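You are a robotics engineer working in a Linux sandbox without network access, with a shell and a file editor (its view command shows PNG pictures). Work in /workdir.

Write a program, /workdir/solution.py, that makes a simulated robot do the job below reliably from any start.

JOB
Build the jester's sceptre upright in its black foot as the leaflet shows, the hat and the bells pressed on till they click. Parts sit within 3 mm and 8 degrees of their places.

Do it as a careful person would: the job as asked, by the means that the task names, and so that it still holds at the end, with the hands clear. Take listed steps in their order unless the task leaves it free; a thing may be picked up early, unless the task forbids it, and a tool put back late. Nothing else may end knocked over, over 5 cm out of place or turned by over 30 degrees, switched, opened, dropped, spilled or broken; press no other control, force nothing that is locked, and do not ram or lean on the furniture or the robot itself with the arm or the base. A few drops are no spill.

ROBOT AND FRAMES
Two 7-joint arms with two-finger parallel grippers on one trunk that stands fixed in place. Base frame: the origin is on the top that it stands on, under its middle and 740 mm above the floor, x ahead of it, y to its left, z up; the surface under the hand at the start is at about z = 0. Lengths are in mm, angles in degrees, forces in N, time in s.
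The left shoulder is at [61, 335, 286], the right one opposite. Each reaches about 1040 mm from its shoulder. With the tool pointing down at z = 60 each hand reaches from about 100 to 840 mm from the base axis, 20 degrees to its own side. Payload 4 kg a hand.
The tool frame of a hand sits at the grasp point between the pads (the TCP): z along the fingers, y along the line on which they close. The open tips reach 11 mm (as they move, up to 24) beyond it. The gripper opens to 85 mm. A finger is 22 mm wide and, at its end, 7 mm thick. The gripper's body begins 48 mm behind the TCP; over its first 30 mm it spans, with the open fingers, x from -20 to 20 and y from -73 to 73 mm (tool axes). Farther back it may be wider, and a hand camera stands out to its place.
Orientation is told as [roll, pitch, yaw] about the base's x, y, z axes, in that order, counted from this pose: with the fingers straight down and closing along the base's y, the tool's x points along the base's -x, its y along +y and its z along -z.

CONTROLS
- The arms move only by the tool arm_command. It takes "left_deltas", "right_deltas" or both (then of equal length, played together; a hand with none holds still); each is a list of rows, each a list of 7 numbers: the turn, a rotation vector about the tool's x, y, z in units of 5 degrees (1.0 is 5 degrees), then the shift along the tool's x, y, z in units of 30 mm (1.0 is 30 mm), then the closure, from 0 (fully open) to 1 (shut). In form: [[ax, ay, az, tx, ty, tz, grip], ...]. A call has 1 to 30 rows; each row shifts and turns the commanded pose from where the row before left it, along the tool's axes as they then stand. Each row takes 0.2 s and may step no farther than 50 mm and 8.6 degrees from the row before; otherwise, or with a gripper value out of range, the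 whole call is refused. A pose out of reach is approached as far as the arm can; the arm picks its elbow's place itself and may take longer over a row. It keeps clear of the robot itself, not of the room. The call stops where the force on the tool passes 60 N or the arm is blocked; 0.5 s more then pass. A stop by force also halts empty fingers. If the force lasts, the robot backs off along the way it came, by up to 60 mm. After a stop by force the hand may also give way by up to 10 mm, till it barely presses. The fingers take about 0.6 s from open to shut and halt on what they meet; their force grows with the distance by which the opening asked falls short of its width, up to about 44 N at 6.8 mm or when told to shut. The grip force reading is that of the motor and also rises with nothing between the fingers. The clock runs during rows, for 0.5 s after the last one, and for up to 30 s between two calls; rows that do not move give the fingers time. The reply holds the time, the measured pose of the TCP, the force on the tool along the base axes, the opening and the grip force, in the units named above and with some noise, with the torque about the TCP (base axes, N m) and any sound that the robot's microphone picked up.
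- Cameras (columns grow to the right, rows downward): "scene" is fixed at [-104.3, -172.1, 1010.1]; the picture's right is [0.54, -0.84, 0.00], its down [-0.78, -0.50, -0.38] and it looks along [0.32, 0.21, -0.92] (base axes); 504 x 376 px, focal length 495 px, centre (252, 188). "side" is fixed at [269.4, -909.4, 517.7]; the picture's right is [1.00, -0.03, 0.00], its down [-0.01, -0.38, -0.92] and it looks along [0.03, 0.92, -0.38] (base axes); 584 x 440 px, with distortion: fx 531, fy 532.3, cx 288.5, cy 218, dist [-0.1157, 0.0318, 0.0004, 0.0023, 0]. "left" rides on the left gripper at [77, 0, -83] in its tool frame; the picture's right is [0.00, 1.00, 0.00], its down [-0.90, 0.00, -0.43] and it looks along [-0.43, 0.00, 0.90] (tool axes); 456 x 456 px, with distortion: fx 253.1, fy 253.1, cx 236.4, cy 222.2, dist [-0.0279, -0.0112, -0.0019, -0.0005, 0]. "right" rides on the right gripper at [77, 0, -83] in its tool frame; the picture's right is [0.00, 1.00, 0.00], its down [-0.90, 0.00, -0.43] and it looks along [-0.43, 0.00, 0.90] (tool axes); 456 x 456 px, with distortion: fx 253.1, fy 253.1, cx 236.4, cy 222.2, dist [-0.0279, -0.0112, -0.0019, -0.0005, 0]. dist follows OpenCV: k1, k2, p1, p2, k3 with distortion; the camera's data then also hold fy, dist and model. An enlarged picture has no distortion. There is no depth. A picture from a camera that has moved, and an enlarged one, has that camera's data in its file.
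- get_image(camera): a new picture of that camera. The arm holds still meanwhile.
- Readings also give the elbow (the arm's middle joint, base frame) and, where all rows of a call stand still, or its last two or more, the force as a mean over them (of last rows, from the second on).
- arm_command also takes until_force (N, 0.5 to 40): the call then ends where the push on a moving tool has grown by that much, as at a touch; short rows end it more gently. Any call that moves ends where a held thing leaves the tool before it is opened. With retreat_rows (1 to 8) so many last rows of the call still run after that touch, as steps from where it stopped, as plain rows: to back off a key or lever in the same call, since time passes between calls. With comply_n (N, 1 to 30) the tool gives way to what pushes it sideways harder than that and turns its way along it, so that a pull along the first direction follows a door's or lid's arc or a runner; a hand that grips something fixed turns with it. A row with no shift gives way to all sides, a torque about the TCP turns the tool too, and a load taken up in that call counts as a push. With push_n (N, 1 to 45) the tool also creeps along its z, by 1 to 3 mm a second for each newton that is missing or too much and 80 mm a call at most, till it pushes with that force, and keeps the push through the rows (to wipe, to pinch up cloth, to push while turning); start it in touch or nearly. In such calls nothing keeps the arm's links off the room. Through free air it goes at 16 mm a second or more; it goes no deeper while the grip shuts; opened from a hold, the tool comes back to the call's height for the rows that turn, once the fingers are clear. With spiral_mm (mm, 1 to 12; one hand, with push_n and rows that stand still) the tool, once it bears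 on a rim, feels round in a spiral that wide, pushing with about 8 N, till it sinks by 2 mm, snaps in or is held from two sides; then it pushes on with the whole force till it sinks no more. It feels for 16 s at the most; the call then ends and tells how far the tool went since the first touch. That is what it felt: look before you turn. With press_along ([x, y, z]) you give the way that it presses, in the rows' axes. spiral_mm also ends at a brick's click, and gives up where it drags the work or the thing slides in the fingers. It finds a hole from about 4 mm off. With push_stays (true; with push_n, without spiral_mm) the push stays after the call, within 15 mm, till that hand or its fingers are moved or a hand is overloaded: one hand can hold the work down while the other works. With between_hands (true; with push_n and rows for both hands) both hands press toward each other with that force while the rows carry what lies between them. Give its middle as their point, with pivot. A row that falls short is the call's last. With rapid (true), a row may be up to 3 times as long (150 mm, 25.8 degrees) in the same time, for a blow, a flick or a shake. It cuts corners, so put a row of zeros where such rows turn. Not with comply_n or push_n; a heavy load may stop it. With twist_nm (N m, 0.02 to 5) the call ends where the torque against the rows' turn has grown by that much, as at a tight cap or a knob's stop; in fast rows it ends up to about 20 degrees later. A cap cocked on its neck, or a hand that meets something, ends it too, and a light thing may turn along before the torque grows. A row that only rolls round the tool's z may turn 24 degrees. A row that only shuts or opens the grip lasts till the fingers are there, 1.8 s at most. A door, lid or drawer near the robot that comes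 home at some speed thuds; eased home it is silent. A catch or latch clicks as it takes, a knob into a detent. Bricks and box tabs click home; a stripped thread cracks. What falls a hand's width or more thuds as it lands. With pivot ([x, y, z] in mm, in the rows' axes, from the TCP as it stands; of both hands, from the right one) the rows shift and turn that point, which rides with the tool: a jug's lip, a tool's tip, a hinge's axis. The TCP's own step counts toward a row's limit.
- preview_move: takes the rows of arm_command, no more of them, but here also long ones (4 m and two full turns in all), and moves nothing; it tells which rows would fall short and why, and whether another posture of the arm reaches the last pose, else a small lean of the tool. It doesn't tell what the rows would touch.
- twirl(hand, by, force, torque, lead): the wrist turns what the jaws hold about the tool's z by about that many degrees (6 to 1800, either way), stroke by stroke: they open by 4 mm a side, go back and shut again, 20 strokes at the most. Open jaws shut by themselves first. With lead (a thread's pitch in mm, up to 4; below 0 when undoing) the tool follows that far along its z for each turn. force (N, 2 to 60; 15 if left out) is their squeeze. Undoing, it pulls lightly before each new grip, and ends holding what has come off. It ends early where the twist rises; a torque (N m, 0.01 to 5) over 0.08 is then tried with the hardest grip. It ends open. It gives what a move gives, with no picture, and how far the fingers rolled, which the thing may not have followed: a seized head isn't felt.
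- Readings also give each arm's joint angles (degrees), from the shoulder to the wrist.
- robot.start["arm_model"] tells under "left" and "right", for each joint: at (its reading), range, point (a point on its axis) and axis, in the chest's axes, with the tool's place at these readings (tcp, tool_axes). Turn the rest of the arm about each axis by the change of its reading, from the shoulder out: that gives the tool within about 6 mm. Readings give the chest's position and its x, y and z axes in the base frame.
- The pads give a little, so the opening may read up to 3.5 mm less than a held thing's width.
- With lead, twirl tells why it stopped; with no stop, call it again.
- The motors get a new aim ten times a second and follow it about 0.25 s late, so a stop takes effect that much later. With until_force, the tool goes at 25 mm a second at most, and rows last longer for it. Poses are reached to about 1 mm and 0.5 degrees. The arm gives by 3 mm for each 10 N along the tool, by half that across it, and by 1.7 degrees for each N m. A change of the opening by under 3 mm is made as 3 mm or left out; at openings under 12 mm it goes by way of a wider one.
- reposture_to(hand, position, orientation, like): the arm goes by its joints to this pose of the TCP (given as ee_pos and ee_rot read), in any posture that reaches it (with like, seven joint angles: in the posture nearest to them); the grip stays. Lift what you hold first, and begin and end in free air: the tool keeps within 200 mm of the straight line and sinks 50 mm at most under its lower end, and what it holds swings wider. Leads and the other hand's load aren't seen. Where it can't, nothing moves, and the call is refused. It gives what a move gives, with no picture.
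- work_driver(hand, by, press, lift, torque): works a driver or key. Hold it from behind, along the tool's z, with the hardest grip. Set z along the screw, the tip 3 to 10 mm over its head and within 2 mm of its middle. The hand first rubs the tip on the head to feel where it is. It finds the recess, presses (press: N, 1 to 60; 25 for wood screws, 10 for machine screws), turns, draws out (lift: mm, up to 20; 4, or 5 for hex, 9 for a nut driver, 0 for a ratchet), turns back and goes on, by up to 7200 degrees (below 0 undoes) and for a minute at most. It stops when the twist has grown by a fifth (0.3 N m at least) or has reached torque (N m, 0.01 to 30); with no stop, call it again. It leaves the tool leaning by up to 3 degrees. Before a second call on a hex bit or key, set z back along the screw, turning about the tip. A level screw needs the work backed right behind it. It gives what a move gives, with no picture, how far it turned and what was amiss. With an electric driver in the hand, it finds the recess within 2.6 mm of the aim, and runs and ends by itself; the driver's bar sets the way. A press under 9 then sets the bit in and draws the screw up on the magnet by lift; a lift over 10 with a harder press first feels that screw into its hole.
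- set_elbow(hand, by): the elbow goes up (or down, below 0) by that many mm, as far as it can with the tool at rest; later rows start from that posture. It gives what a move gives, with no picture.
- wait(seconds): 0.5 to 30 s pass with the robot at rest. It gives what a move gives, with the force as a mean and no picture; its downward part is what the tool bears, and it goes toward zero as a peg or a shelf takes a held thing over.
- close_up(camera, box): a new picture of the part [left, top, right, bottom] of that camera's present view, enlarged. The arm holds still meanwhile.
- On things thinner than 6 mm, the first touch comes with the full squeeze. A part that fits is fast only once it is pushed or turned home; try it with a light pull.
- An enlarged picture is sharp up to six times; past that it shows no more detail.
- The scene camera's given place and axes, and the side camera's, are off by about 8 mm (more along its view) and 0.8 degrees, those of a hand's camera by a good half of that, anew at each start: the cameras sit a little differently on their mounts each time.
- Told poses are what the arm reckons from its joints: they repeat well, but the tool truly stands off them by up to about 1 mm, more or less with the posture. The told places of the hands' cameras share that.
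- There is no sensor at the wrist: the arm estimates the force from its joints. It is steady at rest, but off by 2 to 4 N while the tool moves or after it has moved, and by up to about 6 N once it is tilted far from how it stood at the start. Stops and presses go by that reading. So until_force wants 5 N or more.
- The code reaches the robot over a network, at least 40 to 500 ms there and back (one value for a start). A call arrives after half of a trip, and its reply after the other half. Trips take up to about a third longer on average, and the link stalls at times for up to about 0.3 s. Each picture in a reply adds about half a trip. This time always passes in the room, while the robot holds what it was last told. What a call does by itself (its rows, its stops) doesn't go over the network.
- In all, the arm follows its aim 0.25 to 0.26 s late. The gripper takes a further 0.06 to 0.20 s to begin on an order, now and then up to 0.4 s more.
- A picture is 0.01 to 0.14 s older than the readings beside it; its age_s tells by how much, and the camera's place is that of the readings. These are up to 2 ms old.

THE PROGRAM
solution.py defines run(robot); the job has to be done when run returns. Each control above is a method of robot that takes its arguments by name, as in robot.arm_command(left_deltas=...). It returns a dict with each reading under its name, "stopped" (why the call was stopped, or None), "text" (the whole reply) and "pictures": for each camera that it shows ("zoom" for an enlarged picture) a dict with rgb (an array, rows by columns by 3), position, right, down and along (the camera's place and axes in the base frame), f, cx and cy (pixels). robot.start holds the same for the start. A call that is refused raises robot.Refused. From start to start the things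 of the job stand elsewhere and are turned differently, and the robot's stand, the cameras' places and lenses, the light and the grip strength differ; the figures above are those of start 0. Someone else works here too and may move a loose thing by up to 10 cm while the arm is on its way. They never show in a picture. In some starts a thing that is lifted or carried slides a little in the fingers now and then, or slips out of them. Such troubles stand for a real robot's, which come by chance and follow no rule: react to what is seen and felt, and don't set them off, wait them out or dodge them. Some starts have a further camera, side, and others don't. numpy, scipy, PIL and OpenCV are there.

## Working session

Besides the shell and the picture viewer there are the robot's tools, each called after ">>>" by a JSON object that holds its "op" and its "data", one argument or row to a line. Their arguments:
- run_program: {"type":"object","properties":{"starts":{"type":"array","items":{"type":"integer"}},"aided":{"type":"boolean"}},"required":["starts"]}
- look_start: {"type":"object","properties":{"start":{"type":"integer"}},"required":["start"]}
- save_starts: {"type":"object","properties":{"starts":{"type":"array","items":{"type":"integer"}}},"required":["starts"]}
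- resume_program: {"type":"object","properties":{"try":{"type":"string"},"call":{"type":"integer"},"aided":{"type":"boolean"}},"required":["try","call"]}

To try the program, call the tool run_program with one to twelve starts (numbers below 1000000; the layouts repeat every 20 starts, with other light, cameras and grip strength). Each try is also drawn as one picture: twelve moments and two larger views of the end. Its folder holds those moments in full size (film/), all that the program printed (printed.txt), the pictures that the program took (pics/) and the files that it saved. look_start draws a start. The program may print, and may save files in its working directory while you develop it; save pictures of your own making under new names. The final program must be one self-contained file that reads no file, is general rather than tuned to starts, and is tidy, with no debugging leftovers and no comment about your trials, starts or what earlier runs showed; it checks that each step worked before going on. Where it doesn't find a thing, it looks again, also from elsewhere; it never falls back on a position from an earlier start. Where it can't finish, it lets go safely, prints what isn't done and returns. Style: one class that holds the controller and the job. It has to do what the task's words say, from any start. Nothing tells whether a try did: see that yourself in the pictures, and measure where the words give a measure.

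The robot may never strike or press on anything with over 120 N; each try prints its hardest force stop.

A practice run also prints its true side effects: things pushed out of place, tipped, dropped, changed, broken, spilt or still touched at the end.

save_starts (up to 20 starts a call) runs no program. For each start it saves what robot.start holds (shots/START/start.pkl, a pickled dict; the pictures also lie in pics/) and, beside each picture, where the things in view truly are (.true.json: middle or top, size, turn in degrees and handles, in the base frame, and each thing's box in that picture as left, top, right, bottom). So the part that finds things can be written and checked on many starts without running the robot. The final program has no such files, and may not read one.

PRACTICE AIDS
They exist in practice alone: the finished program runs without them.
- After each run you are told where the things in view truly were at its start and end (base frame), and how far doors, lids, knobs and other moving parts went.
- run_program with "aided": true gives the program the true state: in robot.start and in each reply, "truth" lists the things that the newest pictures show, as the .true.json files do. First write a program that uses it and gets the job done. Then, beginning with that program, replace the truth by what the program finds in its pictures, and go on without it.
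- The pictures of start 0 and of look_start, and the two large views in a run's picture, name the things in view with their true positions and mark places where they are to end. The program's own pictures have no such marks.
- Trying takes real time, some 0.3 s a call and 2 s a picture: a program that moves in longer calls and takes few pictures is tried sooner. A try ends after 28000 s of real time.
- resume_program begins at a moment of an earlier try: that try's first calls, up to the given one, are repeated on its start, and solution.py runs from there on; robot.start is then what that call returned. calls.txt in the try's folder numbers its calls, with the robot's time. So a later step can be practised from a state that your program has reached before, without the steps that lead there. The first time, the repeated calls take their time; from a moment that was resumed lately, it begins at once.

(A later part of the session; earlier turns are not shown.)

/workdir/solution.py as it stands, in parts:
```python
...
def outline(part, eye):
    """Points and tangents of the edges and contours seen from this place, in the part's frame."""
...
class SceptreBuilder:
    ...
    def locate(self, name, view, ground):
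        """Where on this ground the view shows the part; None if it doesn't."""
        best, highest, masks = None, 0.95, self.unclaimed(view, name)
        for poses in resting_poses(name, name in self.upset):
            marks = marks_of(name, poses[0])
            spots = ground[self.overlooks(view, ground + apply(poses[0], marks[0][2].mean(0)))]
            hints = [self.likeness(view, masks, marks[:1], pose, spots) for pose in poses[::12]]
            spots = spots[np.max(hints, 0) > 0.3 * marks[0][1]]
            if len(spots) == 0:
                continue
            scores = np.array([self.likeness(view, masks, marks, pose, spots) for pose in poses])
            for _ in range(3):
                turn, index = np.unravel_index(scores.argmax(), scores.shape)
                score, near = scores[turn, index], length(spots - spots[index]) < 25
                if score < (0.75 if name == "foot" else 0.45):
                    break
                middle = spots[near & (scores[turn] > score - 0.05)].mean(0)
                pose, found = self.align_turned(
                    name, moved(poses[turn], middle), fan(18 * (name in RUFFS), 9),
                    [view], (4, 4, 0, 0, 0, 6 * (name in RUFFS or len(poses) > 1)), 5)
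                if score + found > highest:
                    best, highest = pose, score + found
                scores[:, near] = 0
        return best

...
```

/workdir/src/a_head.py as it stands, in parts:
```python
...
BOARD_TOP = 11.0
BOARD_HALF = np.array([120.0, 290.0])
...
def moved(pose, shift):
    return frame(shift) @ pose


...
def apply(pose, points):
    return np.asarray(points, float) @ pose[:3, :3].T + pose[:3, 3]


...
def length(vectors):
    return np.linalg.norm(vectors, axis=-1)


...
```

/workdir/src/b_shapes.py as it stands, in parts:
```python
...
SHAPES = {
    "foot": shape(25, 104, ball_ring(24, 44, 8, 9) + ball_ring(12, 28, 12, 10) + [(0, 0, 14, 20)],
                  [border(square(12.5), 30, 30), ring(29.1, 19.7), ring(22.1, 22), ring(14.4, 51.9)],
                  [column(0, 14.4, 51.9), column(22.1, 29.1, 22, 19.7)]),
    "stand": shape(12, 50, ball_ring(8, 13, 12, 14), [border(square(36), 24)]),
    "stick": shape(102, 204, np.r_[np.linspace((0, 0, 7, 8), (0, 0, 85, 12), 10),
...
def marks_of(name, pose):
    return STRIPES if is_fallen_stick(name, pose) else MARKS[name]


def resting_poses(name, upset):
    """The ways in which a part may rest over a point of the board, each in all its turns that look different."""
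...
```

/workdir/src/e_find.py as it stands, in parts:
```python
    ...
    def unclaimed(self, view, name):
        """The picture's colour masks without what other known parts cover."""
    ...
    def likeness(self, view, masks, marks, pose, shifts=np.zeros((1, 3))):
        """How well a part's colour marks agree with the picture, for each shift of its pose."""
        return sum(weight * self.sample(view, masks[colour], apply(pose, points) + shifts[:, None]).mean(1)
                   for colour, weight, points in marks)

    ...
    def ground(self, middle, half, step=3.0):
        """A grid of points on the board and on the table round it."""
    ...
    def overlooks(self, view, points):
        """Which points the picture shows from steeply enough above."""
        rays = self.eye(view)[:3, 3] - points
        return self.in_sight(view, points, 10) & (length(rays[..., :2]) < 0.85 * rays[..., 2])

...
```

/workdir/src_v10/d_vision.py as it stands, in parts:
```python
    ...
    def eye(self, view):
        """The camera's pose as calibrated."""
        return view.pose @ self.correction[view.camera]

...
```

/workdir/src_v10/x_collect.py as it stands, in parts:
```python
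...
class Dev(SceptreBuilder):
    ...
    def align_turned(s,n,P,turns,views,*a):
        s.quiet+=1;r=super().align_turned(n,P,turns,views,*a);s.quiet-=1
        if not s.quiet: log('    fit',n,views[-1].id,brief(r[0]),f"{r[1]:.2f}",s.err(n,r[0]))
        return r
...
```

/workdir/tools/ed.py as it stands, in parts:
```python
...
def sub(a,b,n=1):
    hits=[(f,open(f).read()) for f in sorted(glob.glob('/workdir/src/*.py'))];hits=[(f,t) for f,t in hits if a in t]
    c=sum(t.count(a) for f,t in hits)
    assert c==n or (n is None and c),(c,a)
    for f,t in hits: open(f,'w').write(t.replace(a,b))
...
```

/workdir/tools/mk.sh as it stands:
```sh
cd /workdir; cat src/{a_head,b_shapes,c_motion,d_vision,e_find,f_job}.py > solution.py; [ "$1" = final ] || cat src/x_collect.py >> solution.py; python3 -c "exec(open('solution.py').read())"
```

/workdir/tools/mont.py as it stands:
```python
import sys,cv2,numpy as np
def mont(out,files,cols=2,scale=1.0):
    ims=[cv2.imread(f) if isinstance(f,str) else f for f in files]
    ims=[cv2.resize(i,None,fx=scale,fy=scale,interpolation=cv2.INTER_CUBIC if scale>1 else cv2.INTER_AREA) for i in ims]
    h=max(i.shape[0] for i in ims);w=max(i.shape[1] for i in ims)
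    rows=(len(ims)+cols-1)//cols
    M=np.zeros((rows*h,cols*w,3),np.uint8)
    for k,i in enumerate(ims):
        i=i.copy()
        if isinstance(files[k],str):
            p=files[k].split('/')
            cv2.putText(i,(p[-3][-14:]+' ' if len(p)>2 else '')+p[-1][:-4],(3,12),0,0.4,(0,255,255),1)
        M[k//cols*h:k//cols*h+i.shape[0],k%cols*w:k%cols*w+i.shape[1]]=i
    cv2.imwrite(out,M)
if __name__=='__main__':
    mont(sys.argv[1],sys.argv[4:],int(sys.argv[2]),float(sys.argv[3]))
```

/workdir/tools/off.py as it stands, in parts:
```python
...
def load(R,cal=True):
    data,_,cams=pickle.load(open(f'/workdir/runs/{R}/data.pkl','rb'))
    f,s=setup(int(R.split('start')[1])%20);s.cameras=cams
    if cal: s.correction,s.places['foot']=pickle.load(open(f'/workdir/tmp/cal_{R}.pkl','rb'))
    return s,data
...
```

```bash
cd /workdir; cat src/b_shapes.py; cat tools/off.py
```

```text
def ring(z, radius, y=0.0):
    """Points and tangents along a level circle."""
    angles = np.linspace(0, 360, int(np.clip(7 * radius, 24, 110)), endpoint=False)
    return np.c_[radius * heading(angles) + (0, y, z), heading(angles + 90)]


def border(corners, z, count=10):
    """Points and tangents along a level polygon."""
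    corners = np.c_[corners, np.full(len(corners), z)]
    sides = np.roll(corners, -1, 0) - corners
    return np.concatenate([np.c_[corners + share * sides, unit(sides)] for share in np.linspace(0.12, 0.88, count)])


def star(outer, inner):
    return (np.tile([outer, inner], 8)[:, None] * heading(np.arange(16) * 22.5))[:, :2]


def square(side):
    return np.array([(1, 1), (-1, 1), (-1, -1), (1, -1)]) * side / 2


def column(low, high, radius, top_radius=None, y=0.0):
    return np.array([0, y, low]), np.array([0, y, high]), radius, top_radius or radius


def ball_ring(count, radius, z, size):
    return [(*(radius * heading(angle) + z * UP), size) for angle in np.arange(count) * 360 / count]


def shape(middle, size, balls, edges, cones=(), globes=(), prisms=(), width=None):
    """A part as cones, cut globes and prisms with its sharp edges, and balls that enclose it."""
    return SimpleNamespace(middle=middle * UP, size=size, width=width, balls=np.array(balls, float),
                           edges=np.concatenate(edges), cones=cones, globes=globes, prisms=prisms)


def ruff_shape(outer, inner):
    corners = star(outer, inner)
    return shape(3.5, 2 * outer, ball_ring(8, outer - 5, 3.5, 5) + ball_ring(6, inner - 7, 3.5, 7),
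                 [border(corners, 7), border(corners, 0), ring(7, 4.3), ring(0, 4.3)],
                 prisms=[(corners, 0, 7)], width=2 * outer)


def mask_edges():
    """Points and tangents along the mask that is painted on the head."""
    around = heading(np.linspace(0, 360, 15))[:, :2]
    rim = np.concatenate([np.linspace(a, b, 12, endpoint=False) for a, b in zip(MASK, MASK[1:])])
    lines = []
    for curve, side in product((rim, (26, 9.5) + around * (11.5, 7), (26, 10) + around * (4.3, 5.5)), (-1, 1)):
        level, rise, _ = heading(curve[:, 1]).T[..., None]
        points = 21.8 * (level * heading(180 + side * curve[:, 0]) + rise * UP) + 19 * UP
        lines.append(np.c_[points, unit(np.gradient(points, axis=0))])
    return np.concatenate(lines)


def hat_shape():
    cones = [column(1, 14, 17.9), column(14, 18, 17.9, 14.9), column(14, 26, 10, 6.7), column(26, 39.3, 6.7, 4.2)]
    edges = [ring(0, 16.8), ring(1, 17.9), ring(14, 17.9), ring(18, 14.9), ring(0, 4.2)]
    balls = ball_ring(8, 10, 9, 9) + [(0, 0, 28, 8)]
    for _, y, z in PEGS:
        cones += [column(z - 4.7, z, 4.9, y=y), column(z, z + 4.3, 2.2, y=y)]
        edges += [ring(z, 4.9, y), ring(z, 2.2, y), ring(z + 4.3, 2.2, y)]
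        balls.append((0, y, z - 1, 7))
    for side in (-1, 1):
        spine = np.array([(7, 18.4, 9), (20, 26.1, 6.4), (38, 31.5, 4)]) * (side, 1, 1)
        cones += [(np.r_[0, a[:2]], np.r_[0, b[:2]], a[2], b[2]) for a, b in zip(spine, spine[1:])]
        balls += [(0, 17 * side, 24, 8), (0, 29 * side, 29, 7)]
    return shape(20, 96, balls, edges, cones, width=36)


def spot(colour, z, inner, outer):
    """Marks of a round patch: one ring that shows the colour and one round it that does not."""
    circle = heading(np.arange(0, 360, 30))
    return [(colour, 1, inner * circle + z * UP), (colour, -1, outer * circle + z * UP)]


MOUNT = frame((77, 0, -83.4), (0, -25.5, 0)) @ upright(yaw=90)
MASK = [(0, 17.5), (68, 31), (52, 0)]
PEGS = np.array([(0, 0, 44.0), (0, 40, 39.0), (0, -40, 39.0)])
PEG_LENGTH = 5.4
BELL_FACETS = (0, 20, 45, 62, 79, 104, 124)
STICK_LENGTH = 204.0
FOOT_HEIGHT = 30.0
SOCKET_FLOOR = 10.0
SEATS = {"green bead": 90.0, "yellow bead": 105.6, "red bead": 121.4, "lilac ruff": 137.3,
         "pink ruff": 144.3, "head": 151.2, "hat": 191.0}
TIP_EDGES = [ring(188, 4), ring(202.6, 3), ring(204.2, 2.05)]
TIP_CONES = [column(170, 188, 4), column(188, 202.6, 3)]
SHAPES = {
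    "foot": shape(25, 104, ball_ring(24, 44, 8, 9) + ball_ring(12, 28, 12, 10) + [(0, 0, 14, 20)],
                  [border(square(12.5), 30, 30), ring(29.1, 19.7), ring(22.1, 22), ring(14.4, 51.9)],
                  [column(0, 14.4, 51.9), column(22.1, 29.1, 22, 19.7)]),
    "stand": shape(12, 50, ball_ring(8, 13, 12, 14), [border(square(36), 24)]),
    "stick": shape(102, 204, np.r_[np.linspace((0, 0, 7, 8), (0, 0, 85, 12), 10),
                                   np.linspace((0, 0, 95, 5), (0, 0, 200, 5), 16)],
                   [ring(20, 9), ring(90, 11), ring(90, 4), *TIP_EDGES],
                   [column(20, 85, 9), column(85, 90, 11), column(90, 170, 4), *TIP_CONES], width=8),
    "tip": shape(196, 40, [(0, 0, 196, 9)], TIP_EDGES, TIP_CONES),
    "handle": shape(150, 110, [(0, 0, 0, 9), (0, 0, 90, 11)], [ring(20, 9), ring(90, 11), ring(90, 4)],
                    [column(20, 85, 9), column(85, 90, 11), column(90, 140, 4)]),
    "tenon": shape(1, 40, [(0, 0, 0, 9)], [border(square(11.8), 1.2, 40)], [column(20, 40, 9)],
                   prisms=[(square(11.8), 1.2, 20)]),
    "lilac ruff": ruff_shape(29.1, 19.2),
    "pink ruff": ruff_shape(23.1, 15.25),
    "head": shape(19, 44, [(0, 0, 19, 22)], [ring(38, 4.45), ring(0, 4.45), mask_edges()],
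                  globes=[(19.1, 21.85, 0, 38)], width=44),
    "hat": hat_shape(),
    **dict.fromkeys(BEADS, shape(8, 26, [(0, 0, 8, 13)], [ring(z, r) for z in (0, 16) for r in (4.45, 10.25)],
                                 globes=[(8, 12.9, 0, 16)], width=26)),
    **dict.fromkeys(BELLS, shape(7, 17, [(0, 0, 7, 8.5)],
                                 [ring(0, 4.6), ring(0, 2.5), ring(6.15, 8.4), ring(7.35, 8.4)],
                                 globes=[(7, 8.4, 0, 16)], width=17)),
}
SHAPES.update({f"ball of {name}": shape(part.middle[2], part.size, part.balls, [np.empty((0, 6))],
                                        globes=[(*part.globes[0][:2], -99, 99)])
               for name, part in SHAPES.items() if name in ROUND})
MARKS = {
    "foot": [("black", 0.3, ring(18, 44)[::6, :3]), ("black", 0.1, ring(25, 20)[::12, :3]),
             ("wood", 0.6, ring(5, 66)[::5, :3])],
    "stick": spot("purple", 90, 8, 17),
    "lilac ruff": spot("purple", 7, 15, 35),
    "pink ruff": spot("pink", 7, 12, 29),
    "head": spot("white", 23, 14, 30),
    "hat": [("gold", 0.25, ring(8, 12)[::7, :3]), ("gold", 0.15, np.linspace((0, 0, 28), (0, 0, 40), 5)),
            ("purple", 0.3, np.linspace((0, 18, 25), (0, 38, 32), 8)),
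            ("green", 0.3, np.linspace((0, -18, 25), (0, -38, 32), 8))],
    "green bead": spot("green", 9, 10, 19),
    "red bead": spot("red", 9, 10, 19),
    "yellow bead": spot("gold", 9, 11, 19),
    **dict.fromkeys(BELLS, spot("gold", 8, 5, 12.5)),
}
STRIPES = [("purple", 0.25, np.linspace((0, -7, 86), (0, 7, 87), 6)),
           *((colour, weight, np.linspace((0, aside, 23), (0, aside, 84), 16))
             for colour in ("purple", "gold") for weight, aside in ((0.9, 0), (-0.3, 15), (-0.3, -15)))]


def is_fallen_stick(name, pose):
    return name == "stick" and tilt_of(pose) > 30


def marks_of(name, pose):
    return STRIPES if is_fallen_stick(name, pose) else MARKS[name]


def resting_poses(name, upset):
    """The ways in which a part may rest over a point of the board, each in all its turns that look different."""
    def all_round(*ways):
        return [[upright(yaw=yaw) @ way for yaw in range(0, 360, 8)] for way in ways]

    if name == "hat":
        return all_round(np.eye(4), frame(22.2 * UP, (0, 113.5, 0)), frame(22.2 * UP, (0, -113.5, 0)))
    if name == "stick":
        return [[frame(4 * UP)]] + all_round(frame((-87.5, 0, 8.5), (0, 88, 0))) * upset
    return [[frame(8 * (name in RUFFS) * UP)]]


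def is_inside(part, points):
    """Which points, in the part's frame, lie within its body."""
    inside, z = np.zeros(points.shape[:-1], bool), points[..., 2]
    for a, b, first, last in part.cones:
        along, height = (points - a) @ unit(b - a), length(b - a)
        aside = length(points - a - along[..., None] * unit(b - a))
        inside |= (along > 0.05) & (along < height - 0.05) & (aside < first + (last - first) * along / height - 0.1)
    for middle, radius, low, high in part.globes:
        inside |= (length(points - middle * UP) < radius - 0.05) & (z > low + 0.05) & (z < high - 0.05)
    for corners, low, high in part.prisms:
        sector = ((bearing(points) - bearing(corners[0])) // (360 / len(corners))).astype(int) % len(corners)
        side, offset = (np.roll(corners, -1, 0) - corners)[sector], points[..., :2] - corners[sector]
        depth = (side[..., 0] * offset[..., 1] - side[..., 1] * offset[..., 0]) / length(side)
        inside |= (depth > 0.1) & (z > low + 0.05) & (z < high - 0.05)
    return inside


def outline(part, eye):
    """Points and tangents of the edges and contours seen from this place, in the part's frame."""
    lines = [part.edges]
    for a, b, first, last in part.cones:
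        axis = unit(b - a)
        aside = eye - a - (eye - a) @ axis * axis
        facing = (first + (last - first) * (eye - a) @ axis / length(b - a)) / max(length(aside), 1e-6)
        for side in (-1, 1) if abs(facing) < 0.97 else ():
            out = facing * unit(aside) + side * np.sqrt(1 - facing ** 2) * np.cross(axis, unit(aside))
            start, run = a + first * out, b - a + (last - first) * out
            count = int(np.clip(length(np.cross(run, unit(eye - a))), 1, 20))
            shares = (np.arange(count) + 0.5) / count
            lines.append(np.c_[start + np.outer(shares, run), np.tile(unit(run), (count, 1))])
    for middle, radius, low, high in part.globes:
        sight = eye - middle * UP
        forward = radius ** 2 / length(sight)
        circle, facing = ring(forward, np.sqrt(radius ** 2 - forward ** 2)), frame(middle * UP, swing_to(sight))
        circle = np.c_[apply(facing, circle[:, :3]), circle[:, 3:] @ facing[:3, :3].T]
        lines.append(circle[(circle[:, 2] > low) & (circle[:, 2] < high)])
    lines = np.concatenate(lines)
    steps = np.r_[0.7, 1.5, np.arange(2.5, part.size, 2.0)]
    rays = lines[:, None, :3] + steps[:, None] * unit(eye - lines[:, :3])[:, None]
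    return lines[~is_inside(part, rays).any(1)]


class SceptreBuilder:
    """Drives both arms and their cameras through the leaflet's steps."""

    def __init__(self, robot):
        self.robot = robot
        self.reply = robot.start
        self.arms = robot.start["arm_model"]
        self.offset = {hand: np.zeros(3) for hand in HANDS}
        self.aim = {hand: self.tool(hand) for hand in HANDS}
        self.closure = dict.fromkeys(HANDS, 0.0)
        self.cameras = {name: self.view(name, robot.start["pictures"][name]) for name in HANDS}
        self.correction = {name: np.eye(4) for name in self.cameras}
        self.cast_votes = {name: np.zeros((101, 101)) for name in self.cameras}
        self.calibrated = set()
        self.board = None
        self.places = {}
        self.built = []
        self.finished = []
        self.upset = set()
        self.held = None
        self.at_work = None
        self.clicked = False
        self.setbacks = {hand: [] for hand in HANDS}
        self.dice = np.random.default_rng(0)

import os
exec(''.join(open(f'/workdir/src/{n}.py').read() for n in 'a_head b_shapes c_motion d_vision e_find f_job x_collect'.split() if os.path.exists(f'/workdir/src/{n}.py')));exec(open('/workdir/tools/fake.py').read())
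import sys;sys.path.insert(0,'/workdir/tools')
from mont import mont
np.set_printoptions(suppress=True,precision=2,linewidth=200)
RUNS=['009_start0']+[f'010_start{i}' for i in(1,2,3)]+[f'011_start{i}' for i in(5,7,9,11,12,13)]
def load(R,cal=True):
    data,_,cams=pickle.load(open(f'/workdir/runs/{R}/data.pkl','rb'))
    f,s=setup(int(R.split('start')[1])%20);s.cameras=cams
    if cal: s.correction,s.places['foot']=pickle.load(open(f'/workdir/tmp/cal_{R}.pkl','rb'))
    return s,data
def draw(s,v,items,label='',size=456):
    k=size/v.rgb.shape[1];im=v.rgb[...,::-1].astype(np.float32);im=np.clip(im*min(2,220/np.percentile(im,99)),0,255).astype(np.uint8)
    im=cv2.resize(im,None,fx=k,fy=k,interpolation=cv2.INTER_CUBIC)
    for n,P in items:
        for p in s.trace(v,n,P)[1]: cv2.circle(im,tuple(int(x) for x in np.round(((p+.5)*k-.5)*8)),7,(255,255,0),-1,cv2.LINE_AA,3)
    cv2.putText(im,label,(3,13),0,.45,(0,255,255),1);return im
def profile(items,rs,zs):
    """edge evidence for level circles over (z, r); items: (builder, view, pose)"""
    E=np.zeros((len(zs),len(rs)));a=np.arange(0,360,4.)
    for s,v,P in items:
        S=s.slopes(v)
        for i,z in enumerate(zs):
            pts=rs[:,None,None]*heading(a)+z*UP
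            px=s.project(v,apply(P,pts));t=unit(s.project(v,apply(P,pts+.1*heading(a+90)))-px)
            xx,yy,xy=np.moveaxis(cv2.remap(S,np.float32(px),None,cv2.INTER_LINEAR),2,0)
            ac=t[...,1]**2*xx+t[...,0]**2*yy-2*t[...,0]*t[...,1]*xy
            E[i]+=np.sqrt(np.sqrt(np.maximum(ac-2*(xx+yy-ac),0))).mean(1)
    return E/len(items)
def peaks(E,rs,zs,n=10):
    m=(E==ndimage.maximum_filter(E,(9,5)));i,j=np.nonzero(m);o=np.argsort(-E[i,j])[:n]
    return [(f'z{zs[i[k]]:.1f} r{rs[j[k]]:.2f} {E[i[k],j[k]]:.2f}') for k in o]
```

```bash
cd /workdir; export OMP_NUM_THREADS=1 OPENBLAS_NUM_THREADS=1; cat src/x_collect.py; cat tools/fake.py; cat src/d_vision.py; ls runs/054_start163; cat runs/054_start163/log.txt | head -60
```

```text
import pickle, time
def log(*a):
    with open('log.txt','a') as f: print(*a,file=f)
NAMES={'striped stick':'stick','large lilac ruff':'lilac ruff','small pink ruff':'pink ruff','jester head':'head','jester hat':'hat','iron foot':'foot',**{b:b for b in BEADS}}
def true_pose(t):
    return upright(t['centre'],t['yaw'])@frame(turn=(t['tilt'],0,0))@upright((0,0,-t['size'][2]/2),90)
class Spy:
    def __init__(s,r): s.r=r;s.start=r.start;s.Refused=r.Refused;s.truth={};s.bells=[];s.see(r.start);s.n=0
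    def see(s,rep):
        bells=[]
        for t in rep.get('truth',[]):
            if t['name'] in NAMES: s.truth[NAMES[t['name']]]=t
            if t['name']=='gold bell': bells.append(t)
        free=list(BELLS)
        D=lambda t,b: length(np.array(t['centre'])-s.truth[b]['centre']) if b in s.truth else 50
        for t in sorted(bells,key=lambda t:min(D(t,b) for b in BELLS)):
            b=min(free,key=lambda b:D(t,b));free.remove(b);s.truth[b]=t
    def __getattr__(s,k):
        def call(**a):
            rep=getattr(s.r,k)(**a);s.see(rep);s.n+=1
            for l in rep['text'].split('\n'):
                if k not in('close_up','get_image') and not l.startswith(('left_','right_','chest','time_s','every row')) and k not in('set_elbow','preview_move') and 'joints allow' not in l and 'as much as was asked' not in l: log('   !',s.n,k,l[:250])
            return rep
        return call
def brief(x):
    if isinstance(x,np.ndarray) and x.shape==(4,4): return f"({x[0,3]:.1f},{x[1,3]:.1f},{x[2,3]:.1f} y{yaw_of(x):.1f} t{tilt_of(x):.1f})"
    if isinstance(x,(float,np.floating)): return f"{x:.1f}"
    return str(x)[:40] if isinstance(x,(str,int,list,set,tuple)) else ''
class Dev(SceptreBuilder):
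    data=None;stage=''
    def view(s,c,p):
        v=super().view(c,p)
        if s.data is not None:
            v.id=len(s.data);s.data.append((s.stage,s.held and s.held.name,SimpleNamespace(**vars(v)),dict(s.robot.truth),dict(s.places),dict(s.correction),s.held and s.held.grasp))
        return v
    quiet=0
    def locate(s,n,v,g):
        s.quiet+=1;r=super().locate(n,v,g);views=[v];s.quiet-=1
        if r is not None: log('    locate',n,views[0].id,brief(r),s.err(n,r))
        return r
    def err(s,n,P):
        n={'tip':'stick','handle':'stick','tenon':'stick'}.get(n,n)
        if n not in s.robot.truth: return ''
        T=min((true_pose(s.robot.truth[b]) for b in (BELLS if n in BELLS else [n]) if b in s.robot.truth),key=lambda T:length((T-P)[:3,3]))
        return f"err {(apply(P,SHAPES[n].middle*(n in ROUND or is_fallen_stick(n,P)))-apply(T,SHAPES[n].middle*(n in ROUND or is_fallen_stick(n,P)))).round(1)} y{wrap(yaw_of(P)-yaw_of(T),45 if n in RUFFS else 1e-3 if n in BEADS+BELLS else 360):.0f} T{tilt_of(T):.0f}"
    def align_turned(s,n,P,turns,views,*a):
        s.quiet+=1;r=super().align_turned(n,P,turns,views,*a);s.quiet-=1
        if not s.quiet: log('    fit',n,views[-1].id,brief(r[0]),f"{r[1]:.2f}",s.err(n,r[0]))
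        return r
    def align_from(s,n,P,views,*a):
        s.quiet+=1;r=super().align_from(n,P,views,*a);s.quiet-=1
        if not s.quiet: log('    fit',n,views[-1].id,brief(r[0]),f"{r[1]:.2f}",s.err(n,r[0]))
        return r
    def align(s,n,P,views,*a):
        r=super().align(n,P,views,*a)
        if not s.quiet: log('    fit',n,views[-1].id,brief(r[0]),f"{r[1]:.2f}",s.err(n,r[0]))
        return r
def traced(k):
    def f(s,*a):
        s.stage=k;log('' if k=='add' else ' ',k,f"#{s.robot.n}",*map(brief,a),*([a[1].hand,round(a[1].cost),round(a[1].turn),s.to_polar(a[1].hand,a[1].grip).round()] if k=='grip' else [brief(s.tool(s.held.hand)@s.held.grasp),s.gap(s.held.hand)] if k=='let_go' else []))
        try: r=getattr(SceptreBuilder,k)(s,*a)
        except Exception as e:
            if k in('add','get_ready','put_back'): log('FAIL',k,f"#{s.robot.n}",e)
            raise
        return r
    return f
for k in 'add get_ready park survey calibrate examine grip measure_sceptre insert let_go inspect turn_back press put_back'.split(): setattr(Dev,k,traced(k))
def run(robot):
    s=Dev(Spy(robot));t=time.time();s.data=[]
    try: s.build()
    finally:
        pickle.dump((s.data,None,s.cameras),open('data.pkl','wb'));log('real',round(time.time()-t),'cpu',round(time.process_time()))
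"""kinematic stand-in; exec after the solution source"""
import pickle,json,glob
class Fake:
    class Refused(Exception):pass
    def __init__(s,start):
        s.start=pickle.load(open(f'/workdir/shots/{start}/start.pkl','rb'))
        s.k=SceptreBuilder(s);s.q={h:s.k.joints(h) for h in HANDS};s.T={h:s.k.kinematics(h,s.q[h][None])[0][0] for h in HANDS};s.g={h:85. for h in HANDS};s.width=0;s.rows=0
        s.start.update(s.rep())
        for h in HANDS: s.start['pictures'][h].update(s.cam(h))
        s.truth=[]
        for f in glob.glob(f'/workdir/shots/{start}/pics/*.true.json'):
            for t in json.load(open(f))['things']:
                if not any(t['name']==u['name'] and t.get('centre')==u.get('centre') for u in s.truth): s.truth.append(t)
    def cam(s,h):
        C=s.T[h]@MOUNT;return dict(position=C[:3,3],right=C[:3,0],down=C[:3,1],along=C[:3,2])
    def rep(s,text=''):
        r={'stopped':None,'text':text,'chest position':s.start['chest position'],'time_s':s.rows*.2}
        for h in HANDS:
            r.update({h+'_ee_pos':list(s.T[h][:3,3]),h+'_ee_rot':list(Rotation.from_matrix((s.T[h]@DOWN)[:3,:3]).as_euler('xyz',degrees=True)),h+'_finger_gap':s.g[h],h+'_wrist_force':[0,0,0],h+'_joint angles':list(s.q[h]),h+'_gripper_force':0})
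        return r
    def ik(s,h,q,T):
        lo,hi=np.transpose(s.k.arms[h]['range'])
        for _ in range(12):
            P,pl,ax=[x[0] for x in s.k.kinematics(h,q[None])]
            e=np.r_[(T-P)[:3,3]/300,np.radians(turn_of(T@inverse(P)))]
            if length(e)<1e-4:break
            J=np.c_[np.cross(ax,P[:3,3]-pl)/300,ax]
            q=np.clip(q+np.clip(np.degrees(J@np.linalg.solve(J.T@J+1e-4*np.eye(6),e)),-20,20),lo,hi)
        return q,length(e)<.01
    def follow(s,h,rows):
        q,T=s.q[h],s.T[h]
        for r in rows:
            N=T@frame(np.array(r[3:6])*30,np.array(r[:3])*5);q2,ok=s.ik(h,q,N)
            if not ok:return q,T,False
            q,T=q2,N
        return q,T,True
    def arm_command(s,left_deltas=None,right_deltas=None,**k):
        h,rows=('left',left_deltas) if left_deltas else('right',right_deltas)
        assert len(rows)<=30 and all(length(r[:3])*5<8.6 and length(r[3:6])*30<50 for r in rows)
        s.q[h],s.T[h],ok=s.follow(h,rows);s.g[h]=max(85*(1-rows[-1][6]),s.width);s.rows+=len(rows);s.q3=max(getattr(s,'q3',0),abs(s.q[h][2])*(s.rows>80))
        return s.rep('' if ok else 'out of reach')
    def preview_move(s,left_deltas=None,right_deltas=None):
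        h,rows=('left',left_deltas) if left_deltas else('right',right_deltas)
        assert len(rows)<=30
        return {'text':'ok' if s.follow(h,rows)[2] else 'short'}
    def reposture_to(s,hand,position,orientation,like):
        T=frame(position,Rotation.from_euler('xyz',orientation,degrees=True).as_rotvec(degrees=True))@DOWN
        s.q[hand],ok=s.ik(hand,np.array(like),T);assert ok;s.T[hand]=T;return s.rep()
    def set_elbow(s,hand,by):
        q=s.q[hand].copy()
        for _ in range(40):
            c=[s.ik(hand,q+np.eye(7)[2]*d,s.T[hand]) for d in(0,-8,8)]
            z=[s.k.kinematics(hand,t[None])[1][0,3,2]-1e3*(not ok) for t,ok in c]
            if np.argmax(z)==0:break
            q=c[np.argmax(z)][0]
        s.q[hand]=q;s.elbows=getattr(s,'elbows',0)+1;return s.rep()
def setup(start,cls=None):
    f=Fake(start);s=(cls or SceptreBuilder)(f);b=iter(BELLS)
    for t in f.truth:
        n=NAMES.get(t['name']) or (next(b) if t['name']=='gold bell' else None)
        if n:s.places[n]=true_pose(t)
    s.places['foot']=upright(s.places['stick'][:3,3]*(1,1,0)+(-120,215,11))
    s.places['stand']=upright(s.places['stick'][:3,3]*(1,1,0)+11*UP);s.board=s.places['foot'][:3,3]*(1,1,0)+(45,0,0)
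    return f,s

    # ---- Pictures ----

    def view(self, camera, picture):
        """A picture with its camera's told pose and lens, and the tool's pose at that moment."""
        pose = frame(picture["position"])
        axes = np.transpose([picture[key] for key in ("right", "down", "along")])
        pose[:3, :3] = Rotation.from_matrix(axes).as_matrix()
        tool = pose @ inverse(MOUNT)
        change = (tool - self.tool(camera))[:3, 3]
        self.offset[camera] += change
        self.aim[camera] = moved(self.aim[camera], change)
        return SimpleNamespace(
            camera=camera, rgb=picture["rgb"], pose=pose, tool=tool, gap=self.gap(camera), slopes=None, colours=None,
            focal=np.array([picture["f"], picture.get("fy", picture["f"])]),
            centre=np.array([picture["cx"], picture["cy"]]) - 0.5,
            lens=np.array(picture.get("dist", np.zeros(5))), size=np.array(picture["rgb"].shape[1::-1]))

    def eye(self, view):
        """The camera's pose as calibrated."""
        return view.pose @ self.correction[view.camera]

    def project(self, view, points, eye=None):
        local = apply(inverse(self.eye(view) if eye is None else eye), points)
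        x, y = np.moveaxis(np.clip(local[..., :2] / np.maximum(local[..., 2:], 1), -1.3, 1.3), -1, 0)
        k1, k2, p1, p2, k3 = view.lens
        r2 = x * x + y * y
        radial = 1 + r2 * (k1 + r2 * (k2 + r2 * k3))
        return np.stack([x * radial + 2 * p1 * x * y + p2 * (r2 + 2 * x * x),
                         y * radial + 2 * p2 * x * y + p1 * (r2 + 2 * y * y)], -1) * view.focal + view.centre

    def in_sight(self, view, points, margin=3):
        """Which points are in the picture and not behind the camera's own gripper."""
        pixels = self.project(view, points)
        seen = np.all((pixels > margin) & (pixels < view.size - 1 - margin), -1)
        origin = apply(inverse(view.tool), self.eye(view)[:3, 3])
        rays = apply(inverse(view.tool), points) - origin + 1e-9
        for low, high in gripper_boxes(view.gap)[:9]:
            a, b = (low - 0.5 - origin) / rays, (high + 0.5 - origin) / rays
            enter, leave = np.minimum(a, b).max(-1), np.maximum(a, b).min(-1)
            seen &= (enter > leave) | (enter > 1) | (leave < 0)
        return seen

    def picture(self, camera):
        picture = self.robot.get_image(camera=camera)["pictures"][camera]
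        return self.view(camera, picture)

    def close_up(self, camera, points, margin):
        """An enlarged picture of these points with so many mm round them."""
        whole, points = self.cameras[camera], np.atleast_2d(points)
        eye = self.tool(camera) @ MOUNT @ self.correction[camera]
        pixels = self.project(whole, points, eye)
        half = np.ptp(pixels, axis=0).max() / 2 + margin * whole.focal[0] / apply(inverse(eye), points)[:, 2].min()
        half = np.clip(half, whole.size.min() / 12, whole.size.min() / 2 - 1)
        middle = np.clip((pixels.min(0) + pixels.max(0)) / 2, half, whole.size - half)
        reply = self.robot.close_up(camera=camera, box=[int(v) for v in (*(middle - half), *(middle + half))])
        return self.view(camera, reply["pictures"]["zoom"])

    def picture_of(self, camera, name, pose, margin=12):
        balls = self.balls(name, pose)
        return self.close_up(camera, balls[:, :3], balls[:, 3].max() + margin)

    def look_at(self, hand, point, away, span=25.0, like=None):
        """Brings a hand's camera about so far away from a point, to see it and a span round it."""
        eye, mount = point + away, MOUNT @ self.correction[hand]
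        limit = np.tan(np.radians(40) - np.arctan(span / length(away)))
        start = yaw_of((self.aim[hand] if like is None else like) @ DOWN)
        sideways = heading(bearing(eye - self.stand(hand)) - 90)
        shifts = [np.zeros(3), 70 * UP, *(way * heading(angle) + rise * UP for angle in range(0, 360, 60)
                                          for way, rise in ((35, 0), (75, 0), (75, 90)))]
        poses, costs = [], []
        for lean, turn in product((0, 15, -15), range(-180, 180, 15)):
            pose = frame(turn=lean * sideways) @ upright(yaw=start + turn) @ DOWN
            camera = pose @ mount
            for shift in shifts:
                x, y, z = (point - eye - shift) @ camera[:3, :3]
                if abs(x) < limit * z and -limit * z < y < 0.06 * z:
                    poses.append(moved(pose, eye + shift - camera[:3, 3]))
                    costs.append(abs(turn) / 10 + abs(lean) * 2 + length(shift))
        self.travel(hand, self.easiest(hand, poses, costs))

    # ---- Fitting a part's outline to pictures ----

    @staticmethod
    def slopes(view):
        """The picture's colour gradients as a structure tensor (xx, yy, xy)."""
        if view.slopes is None:
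            rgb = view.rgb.astype(np.float32)
            lab = cv2.cvtColor(rgb / max(np.percentile(rgb, 97) * 1.3, 150, rgb.max()), cv2.COLOR_RGB2Lab)
            lab = cv2.GaussianBlur(lab * np.float32([1, 1.6, 1.6]), (0, 0), 1.1)
            dx, dy = (cv2.Sobel(lab, cv2.CV_32F, 1 - k, k, scale=1 / 8) for k in (0, 1))
            view.slopes = np.dstack([(dx * dx).sum(2), (dy * dy).sum(2), (dx * dy).sum(2)])
        return view.slopes

    def trace(self, view, name, pose):
        """The part's visible outline: points in its own frame, their pixels and the normals there."""
        lines = outline(SHAPES[name], apply(inverse(pose), self.eye(view)[:3, 3]))
        lines = lines[self.in_sight(view, apply(pose, lines[:, :3]))]
        pixels = self.project(view, apply(pose, lines[:, :3]))
        along = unit(self.project(view, apply(pose, lines[:, :3] + 0.1 * lines[:, 3:])) - pixels)
        return lines[:, :3], pixels, along[:, ::-1] * (1, -1)

    def agreement(self, view, pixels, normals):
        """How well the picture's edges at these pixels run across the normals, from -1 to 1."""
        xx, yy, xy = np.moveaxis(cv2.GaussianBlur(self.slopes(view), (0, 0), 1.0), 2, 0)
        grain = cv2.GaussianBlur(np.dstack([xx - yy, 2 * xy]) / (xx + yy + 1.0)[..., None], (0, 0), 1.5)
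        found = cv2.remap(grain, np.float32(pixels), None, cv2.INTER_NEAREST)
        nx, ny = np.moveaxis(normals, -1, 0)
        return found[..., 0] * (nx * nx - ny * ny) + found[..., 1] * 2 * nx * ny

    def best_shift(self, view, pixels, normals, reach):
        """The shift in pixels that lays an outline on the most edges that run its way."""
        steps = np.arange(-int(reach / 2), int(reach / 2) + 1) * 2
        shifts = np.stack(np.meshgrid(steps, steps), -1).reshape(-1, 2)
        scores = self.agreement(view, shifts[:, None] + pixels, normals).sum(1)
        return shifts[np.argmax(scores * (1 - 0.1 * (length(shifts) / reach) ** 2))]

    def nearest_edges(self, view, pixels, normals, reach):
        """How far along its normal each outline point finds an edge, and how clear that is (0 to 1)."""
        steps = np.arange(-reach - 1, reach + 2)
        spots = np.float32(pixels[:, None] + steps[:, None] * normals[:, None])
        xx, yy, xy = np.moveaxis(cv2.remap(self.slopes(view), spots, None, cv2.INTER_LINEAR), 2, 0)
        nx, ny = normals.T[..., None]
        across = nx * nx * xx + ny * ny * yy + 2 * nx * ny * xy
        strength = np.sqrt(np.maximum(across - 2 * (xx + yy - across), 0))
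        before, here, after = strength[:, :-2], strength[:, 1:-1], strength[:, 2:]
        clarity = here ** 2 / (here ** 2 + 1.0) * (here > before) * (here >= after)
        offset = steps[1:-1] + 0.5 * (after - before) / np.maximum(2 * here - before - after, 1e-6)
        best = np.argmax(clarity * np.exp(-0.5 * (steps[1:-1] / reach) ** 2), 1)
        pick = np.arange(len(pixels)), best
        return np.clip(offset[pick], -reach, reach), clarity[pick]

    def align(self, name, pose, views, play, slack=8.0, axes=np.eye(3)):
        """Fits a part's pose to its edges in the views; gives it with the share of its outline found.

        play is how far the pose may be off along and about the three axes, slack how far to search.
        """
        start, middle = pose, apply(pose, SHAPES[name].middle)
        spread, state, score = np.maximum(play, 1e-4), np.zeros(6), 0.0

        def unpack(values):
            shift, turn = np.reshape(values * spread, (2, 3)) @ axes.T
            return moved(turned(start, turn, middle), shift)

        def misses(values):
            placed = unpack(values)
            return np.concatenate([((self.project(view, apply(placed, points)) - goals) * normals).sum(1)
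                                   for view, points, goals, normals, _ in matches])

        for reach in (0, 10, 6, 4, 3, 2):
            matches = []
            for view in views:
                points, pixels, normals = self.trace(view, name, pose)
                if len(points) < 10:
                    continue
                if reach:
                    offsets, clarity = self.nearest_edges(view, pixels, normals, reach)
                    goals = pixels + offsets[:, None] * normals
                else:
                    scale = view.focal[0] / length(middle - self.eye(view)[:3, 3])
                    goals = pixels + self.best_shift(view, pixels, normals, np.clip(slack * scale, 2, 120))
                    clarity = np.ones(len(points))
                matches.append((view, points, goals, normals, clarity))
            if not matches:
                return start, 0.0
            clarity = np.concatenate([match[4] for match in matches])
            for _ in range(4):
                miss = misses(state)
                slope = np.transpose([(misses(state + nudge) - miss) / nudge.max() for nudge in np.diag(0.01 / spread)])
                weight = 0.2 * clarity / (1 + (miss / (0.4 * reach or 100)) ** 2) ** 2 / (reach or 20)
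                state -= np.linalg.solve(slope.T * weight @ slope + np.eye(6), slope.T @ (weight * miss) + state)
            score = np.mean((clarity > 0.25) & (np.abs(misses(state)) < 1.3))
            pose = unpack(state)
        return pose, score

    def align_turned(self, name, pose, turns, *fit):
        """The best of several fits, begun with the part turned about its hole by each of these angles."""
        fits = [self.align(name, pose @ upright(yaw=turn), *fit) for turn in turns]
        return fits[np.argmax([score - abs(turn) / 1000 for (_, score), turn in zip(fits, turns)])]

    def align_from(self, name, starts, *fit):
        """The best of the fits begun at each of these poses."""
        return max((self.align(name, start, *fit) for start in starts), key=lambda found: found[1])

    def align_foot(self, view):
        """Fits the foot to the picture of a camera that may sit well off its told place, most along its view."""
        starts = [moved(self.places["foot"], depth * view.pose[:3, 2]) for depth in fan(28, 7)]
        pose, _ = self.align_from("foot", starts, [view], (9, 9, 5, 0.5, 0.5, 3), 30)
        return self.align("foot", pose, [view], (9, 9, 5, 0, 0, 3), 0)

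    def calibrate(self, hand):
        """Finds how the hand's camera really sits, and the foot's place, from five views round the foot."""
        socket, sightings = frame(FOOT_HEIGHT * UP), []
        middle = (self.places["foot"] @ socket)[:3, 3]
        for turn, aside, height in ((90, 0, 270), (90, 70, 155), (180, 0, 155), (270, 70, 155), (270, 0, 270),
                                    (225, 40, 215), (180, 0, 270), (135, 40, 215)):
            yaw = bearing(middle - self.stand(hand)) + turn
            self.look_at(hand, middle, height * UP - aside * heading(yaw), like=upright(yaw=yaw) @ DOWN)
            view = self.picture_of(hand, "foot", self.places["foot"])
            pose, score = self.align_foot(view)
            if score > 0.5:
                sightings.append((view.pose, inverse(self.eye(view)) @ pose @ socket))
            if len(sightings) == 5:
                break
        if len(sightings) < 3:
            raise RuntimeError(f"the {hand} camera does not see the foot")

        def unpack(values):
            return frame(values[:3], values[3:6]), upright((*values[6:8], BOARD_TOP), values[8])

        def misses(values):
            correction, foot = unpack(values)
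            errors = np.array([inverse(foot @ socket) @ camera @ correction @ seen for camera, seen in sightings])
            return np.r_[(errors[:, :3, 3] / (0.4, 0.4, 0.7)).ravel(), (turn_of(errors) / (1, 1, 0.3)).ravel(),
                         values[:3] / 5, values[3:6] / 0.3]

        best = optimize.least_squares(misses, np.r_[np.zeros(6), self.places["foot"][:2, 3], 0], loss="soft_l1")
        self.correction[hand], self.places["foot"] = unpack(best.x)
        self.calibrated.add(hand)
calls.txt
data.pkl
film
film.png
log.txt
pics
printed.txt
solution.py
  survey #3 right ['bell 4', 'green 2', 'red 2', 'head 2']
    locate head 2 1 (482.0,-9.1,-0.0 y0.0 t0.0) 
    locate head 2 9 (81.4,-36.0,-0.0 y-0.0 t0.0) 
  park #44 right
    locate head 2 12 (57.1,357.9,0.0 y-0.0 t0.0) 
  park #56 left
  put_back #64
  park #64 right
real 76
```

```bash
cd /workdir; export OMP_NUM_THREADS=1 OPENBLAS_NUM_THREADS=1; cat > tmp/hd.py <<'E'
exec(open('/workdir/tools/off.py').read())
import glob
def cands(self,name,view,ground):
    out=[];masks=self.unclaimed(view,name)
    poses=resting_poses(name,True)[0];marks=marks_of(name,poses[0])
    spots = ground[self.overlooks(view, ground + apply(poses[0], marks[0][2].mean(0)))]
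    hints = [self.likeness(view, masks, marks[:1], pose, spots) for pose in poses[::12]]
    spots = spots[np.max(hints, 0) > 0.3 * marks[0][1]]
    if len(spots)==0: return out
    scores = np.array([self.likeness(view, masks, marks, pose, spots) for pose in poses])
    for _ in range(3):
        turn, index = np.unravel_index(scores.argmax(), scores.shape)
        score, near = scores[turn, index], length(spots - spots[index]) < 25
        if score<.45: break
        middle = spots[near & (scores[turn] > score - 0.05)].mean(0)
        pose, found = self.align_turned(name, moved(poses[turn], middle), [0],[view], (4, 4, 0, 0, 0, 0), 5)
        out.append((pose[:3,3],score,found));scores[:,near]=0
    return out
Rs=['054_start163']+sorted(p.split('/')[-2] for k in('017','023','032','044','038') for p in glob.glob(f'/workdir/runs/{k}_*/data.pkl'))
for R in Rs:
    try: s,data=load(R,False)
    except Exception as e: print(R,e);continue
    for i,(stage,held,v,truth,places,corr,gr) in enumerate(data):
        if stage!='survey' or 'foot' not in places: continue
        s.places={k:p for k,p in places.items() if k in SHAPES};s.correction=corr;s.board=apply(places['foot'],(45,0,-BOARD_TOP))
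        if R.startswith('054'): s.places['ball of head']=s.places.get('head',np.eye(4))
        T=np.array(truth['head']['centre']) if 'head' in truth else None
        for p,a,b in cands(s,'head',v,s.ground(s.board,BOARD_HALF+(260,430))):
            ok=T is not None and length((p-T)[:2])<12
            print(R,i,'TRUE ' if ok else 'false',p.round(),f'{a:.2f} {b:.2f} sum {a+b:.2f}', truth['head']['tilt'] if ok else (T if T is not None else ''))
E
timeout 560 python3 tmp/hd.py > tmp/hd.txt 2>&1; grep -c TRUE tmp/hd.txt; grep TRUE tmp/hd.txt | awk '{for(i=1;i<=NF;i++) if($i=="sum") print $(i+1), $0}' | sort -n | head -15; echo; grep false tmp/hd.txt | awk '{for(i=1;i<=NF;i++) if($i=="sum") print $(i+1), $0}' | sort -nr | head -40
```

```text
105
1.15 038_start109 17 TRUE  [393. -49.  11.] 0.67 0.48 sum 1.15 0
1.33 023_start14 53 TRUE  [ 323. -117.   11.] 0.75 0.58 sum 1.33 0
1.38 017_start1 12 TRUE  [421. -63.  11.] 0.83 0.54 sum 1.38 0
1.40 023_start14 1 TRUE  [ 320. -116.   11.] 0.83 0.57 sum 1.40 0
1.42 038_start109 12 TRUE  [394. -45.  11.] 0.83 0.58 sum 1.42 0
1.49 038_start100 17 TRUE  [293.   8.  11.] 0.92 0.57 sum 1.49 0
1.55 023_start14 80 TRUE  [ 322. -116.   11.] 0.92 0.63 sum 1.55 0
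1.58 017_start1 1 TRUE  [421. -63.  11.] 0.92 0.66 sum 1.58 0
1.59 032_start103 84 TRUE  [ 299. -134.   11.] 1.00 0.59 sum 1.59 84
1.60 032_start101 12 TRUE  [421. -59.  11.] 0.92 0.69 sum 1.60 0
1.62 038_start106 51 TRUE  [355.   4.  11.] 0.92 0.70 sum 1.62 0
1.64 023_start13 54 TRUE  [431. -41.  11.] 0.92 0.72 sum 1.64 0
1.64 038_start100 12 TRUE  [292.   8.  11.] 1.00 0.64 sum 1.64 0
1.65 038_start109 1 TRUE  [395. -49.  11.] 0.92 0.73 sum 1.65 0
1.66 017_start3 13 TRUE  [400.  -9.  11.] 1.00 0.66 sum 1.66 0

1.39 038_start110 17 false [ 104. -138.    0.] 1.00 0.39 sum 1.39 [ 174. -231.   30.]
1.25 038_start110 17 false [102. -50.  -0.] 1.00 0.25 sum 1.25 [ 174. -231.   30.]
1.13 044_start162 144 false [ 214. -143.    0.] 1.00 0.13 sum 1.13 [298. -20. 191.]
1.12 044_start162 129 false [ 467. -223.    7.] 1.00 0.12 sum 1.12 [298. -20. 191.]
1.11 038_start109 17 false [ 483. -126.   -0.] 0.92 0.19 sum 1.11 [394. -45.  30.]
1.10 044_start162 153 false [ 465. -225.   11.] 1.00 0.10 sum 1.10 [298. -20. 191.]
1.10 044_start162 141 false [ 468. -221.    6.] 1.00 0.10 sum 1.10 [298. -20. 191.]
1.10 044_start162 120 false [ 215. -143.   -0.] 1.00 0.10 sum 1.10 [298. -20. 191.]
1.10 023_start12 1 false [ 136. -326.    0.] 0.75 0.35 sum 1.10 [308. -20.  30.]
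1.09 044_start162 152 false [202. -76.   0.] 0.83 0.26 sum 1.09 [298. -20. 191.]
1.09 044_start162 117 false [ 465. -221.   11.] 1.00 0.09 sum 1.09 [298. -20. 191.]
1.09 032_start139 107 false [482. -81.  -0.] 0.92 0.17 sum 1.09 [ 298. -120.  191.]
1.08 044_start162 156 false [480. -49.  -0.] 0.83 0.25 sum 1.08 [298. -20. 191.]
1.08 044_start162 156 false [ 214. -142.    0.] 0.83 0.24 sum 1.08 [298. -20. 191.]
1.07 044_start162 106 false [469.  65.   6.] 0.92 0.15 sum 1.07 [298. -20. 191.]
1.07 038_start105 17 false [ 424. -425.    0.] 0.83 0.24 sum 1.07 [ 431. -127.   30.]
1.06 044_start162 140 false [202. -76.   0.] 0.83 0.23 sum 1.06 [298. -20. 191.]
1.06 032_start102 124 false [38. 60.  0.] 0.83 0.22 sum 1.06 [299. -20. 191.]
1.05 044_start162 128 false [203. -76.   0.] 0.83 0.22 sum 1.05 [298. -20. 191.]
1.05 032_start104 116 false [380. -36.   0.] 0.83 0.22 sum 1.05 [198. -20. 191.]
1.04 054_start163 9 false [ 81. -36.  -0.] 0.75 0.29 sum 1.04 [298.  30. 191.]
1.04 044_start162 116 false [203. -75.   0.] 0.83 0.20 sum 1.04 [298. -20. 191.]
1.04 038_start100 17 false [380.  14.  -0.] 0.83 0.21 sum 1.04 [293.   8.  30.]
1.03 032_start103 141 false [481.  -3.  -0.] 0.83 0.20 sum 1.03 [298.  30. 191.]
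1.02 044_start162 121 false [481.  46.   0.] 0.75 0.27 sum 1.02 [298. -20. 191.]
1.02 038_start107 17 false [379.  19.   0.] 0.83 0.18 sum 1.02 [308. -20.  30.]
1.02 032_start104 112 false [103. 159.   0.] 0.83 0.19 sum 1.02 [198. -20. 191.]
1.01 044_start162 152 false [480. 178.   0.] 0.75 0.26 sum 1.01 [298. -20. 191.]
1.01 044_start162 133 false [480.  49.   0.] 0.75 0.26 sum 1.01 [298. -20. 191.]
1.01 038_start107 1 false [ 130. -322.    0.] 0.75 0.26 sum 1.01 [308. -20.  30.]
1.01 032_start102 138 false [41. 58.  0.] 0.83 0.17 sum 1.01 [299. -20. 191.]
1.00 044_start162 140 false [480. 179.   0.] 0.75 0.25 sum 1.00 [298. -20. 191.]
1.00 038_start100 1 false [  71. -301.    0.] 0.83 0.16 sum 1.00 [292.   8.  30.]
0.99 044_start162 157 false [480.  51.   0.] 0.75 0.24 sum 0.99 [298. -20. 191.]
0.99 044_start162 109 false [480.  53.   0.] 0.67 0.32 sum 0.99 [298. -20. 191.]
0.99 032_start102 154 false [481.   1.   0.] 0.83 0.16 sum 0.99 [299. -20. 191.]
0.99 032_start102 152 false [41. 58.  0.] 0.83 0.16 sum 0.99 [299. -20. 191.]
0.99 032_start102 1 false [481. -54.   0.] 0.83 0.16 sum 0.99 [422. -31.  30.]
0.98 044_start162 145 false [480.  49.   0.] 0.75 0.23 sum 0.98 [298. -20. 191.]
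0.98 044_start162 132 false [480. -48.   0.] 0.75 0.23 sum 0.98 [298. -20. 191.]
```

```bash
cd /workdir; echo true; grep TRUE tmp/hd.txt | awk '{for(i=1;i<=NF;i++) if($i=="sum") print $(i-1)}' | sort -n | head -12 | xargs; echo false; grep false tmp/hd.txt | awk '{for(i=1;i<=NF;i++) if($i=="sum") print $(i-1), $(i+1)}' | sort -nr | head -12 | xargs -n2; cat tools/ed.py
```

```text
true
0.48 0.54 0.57 0.57 0.58 0.58 0.59 0.63 0.64 0.66 0.66 0.66
false
0.39 1.39
0.35 1.10
0.32 0.99
0.29 1.04
0.29 0.96
0.29 0.87
0.28 0.95
0.28 0.87
0.27 1.02
0.26 1.09
0.26 1.01
0.26 1.01
import re,glob
def sub(a,b,n=1):
    hits=[(f,open(f).read()) for f in sorted(glob.glob('/workdir/src/*.py'))];hits=[(f,t) for f,t in hits if a in t]
    c=sum(t.count(a) for f,t in hits)
    assert c==n or (n is None and c),(c,a)
    for f,t in hits: open(f,'w').write(t.replace(a,b))
def method(name,new):
    "replace a whole method of the class"
    for f in sorted(glob.glob('/workdir/src/[b-f]*.py')):
        t=open(f).read();m=re.search(r'^    def %s\(.*?(?=^\n*(    def |    @|    # ----|def )|\Z)'%name,t,re.S|re.M)
        if m: open(f,'w').write(t[:m.start()]+new.strip('\n')+'\n'+t[m.end():]);return
    raise KeyError(name)
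```

```bash
cd /workdir; python3 - <<'E'
exec(open('tools/ed.py').read())
sub('''"""Where on this ground the view shows the part; None if it doesn't."""''','''"""Where on this ground the view shows the part, or None; as white is common, the head needs a clear outline."""''')
sub('''                if score + found > highest:
''','''                if score + found > highest and (name != "head" or found > 0.42):
''')
E
bash tools/mk.sh final; python3 tools/lint.py; awk 'length>120' solution.py; rm -rf src_v11; cp -r src src_v11
```

```text
undefined attrs set() unused {'build', '__init__'}
unused globals set()
mount undefined {'trouble'} unused set()
persist undefined {'trouble'} unused set()
```

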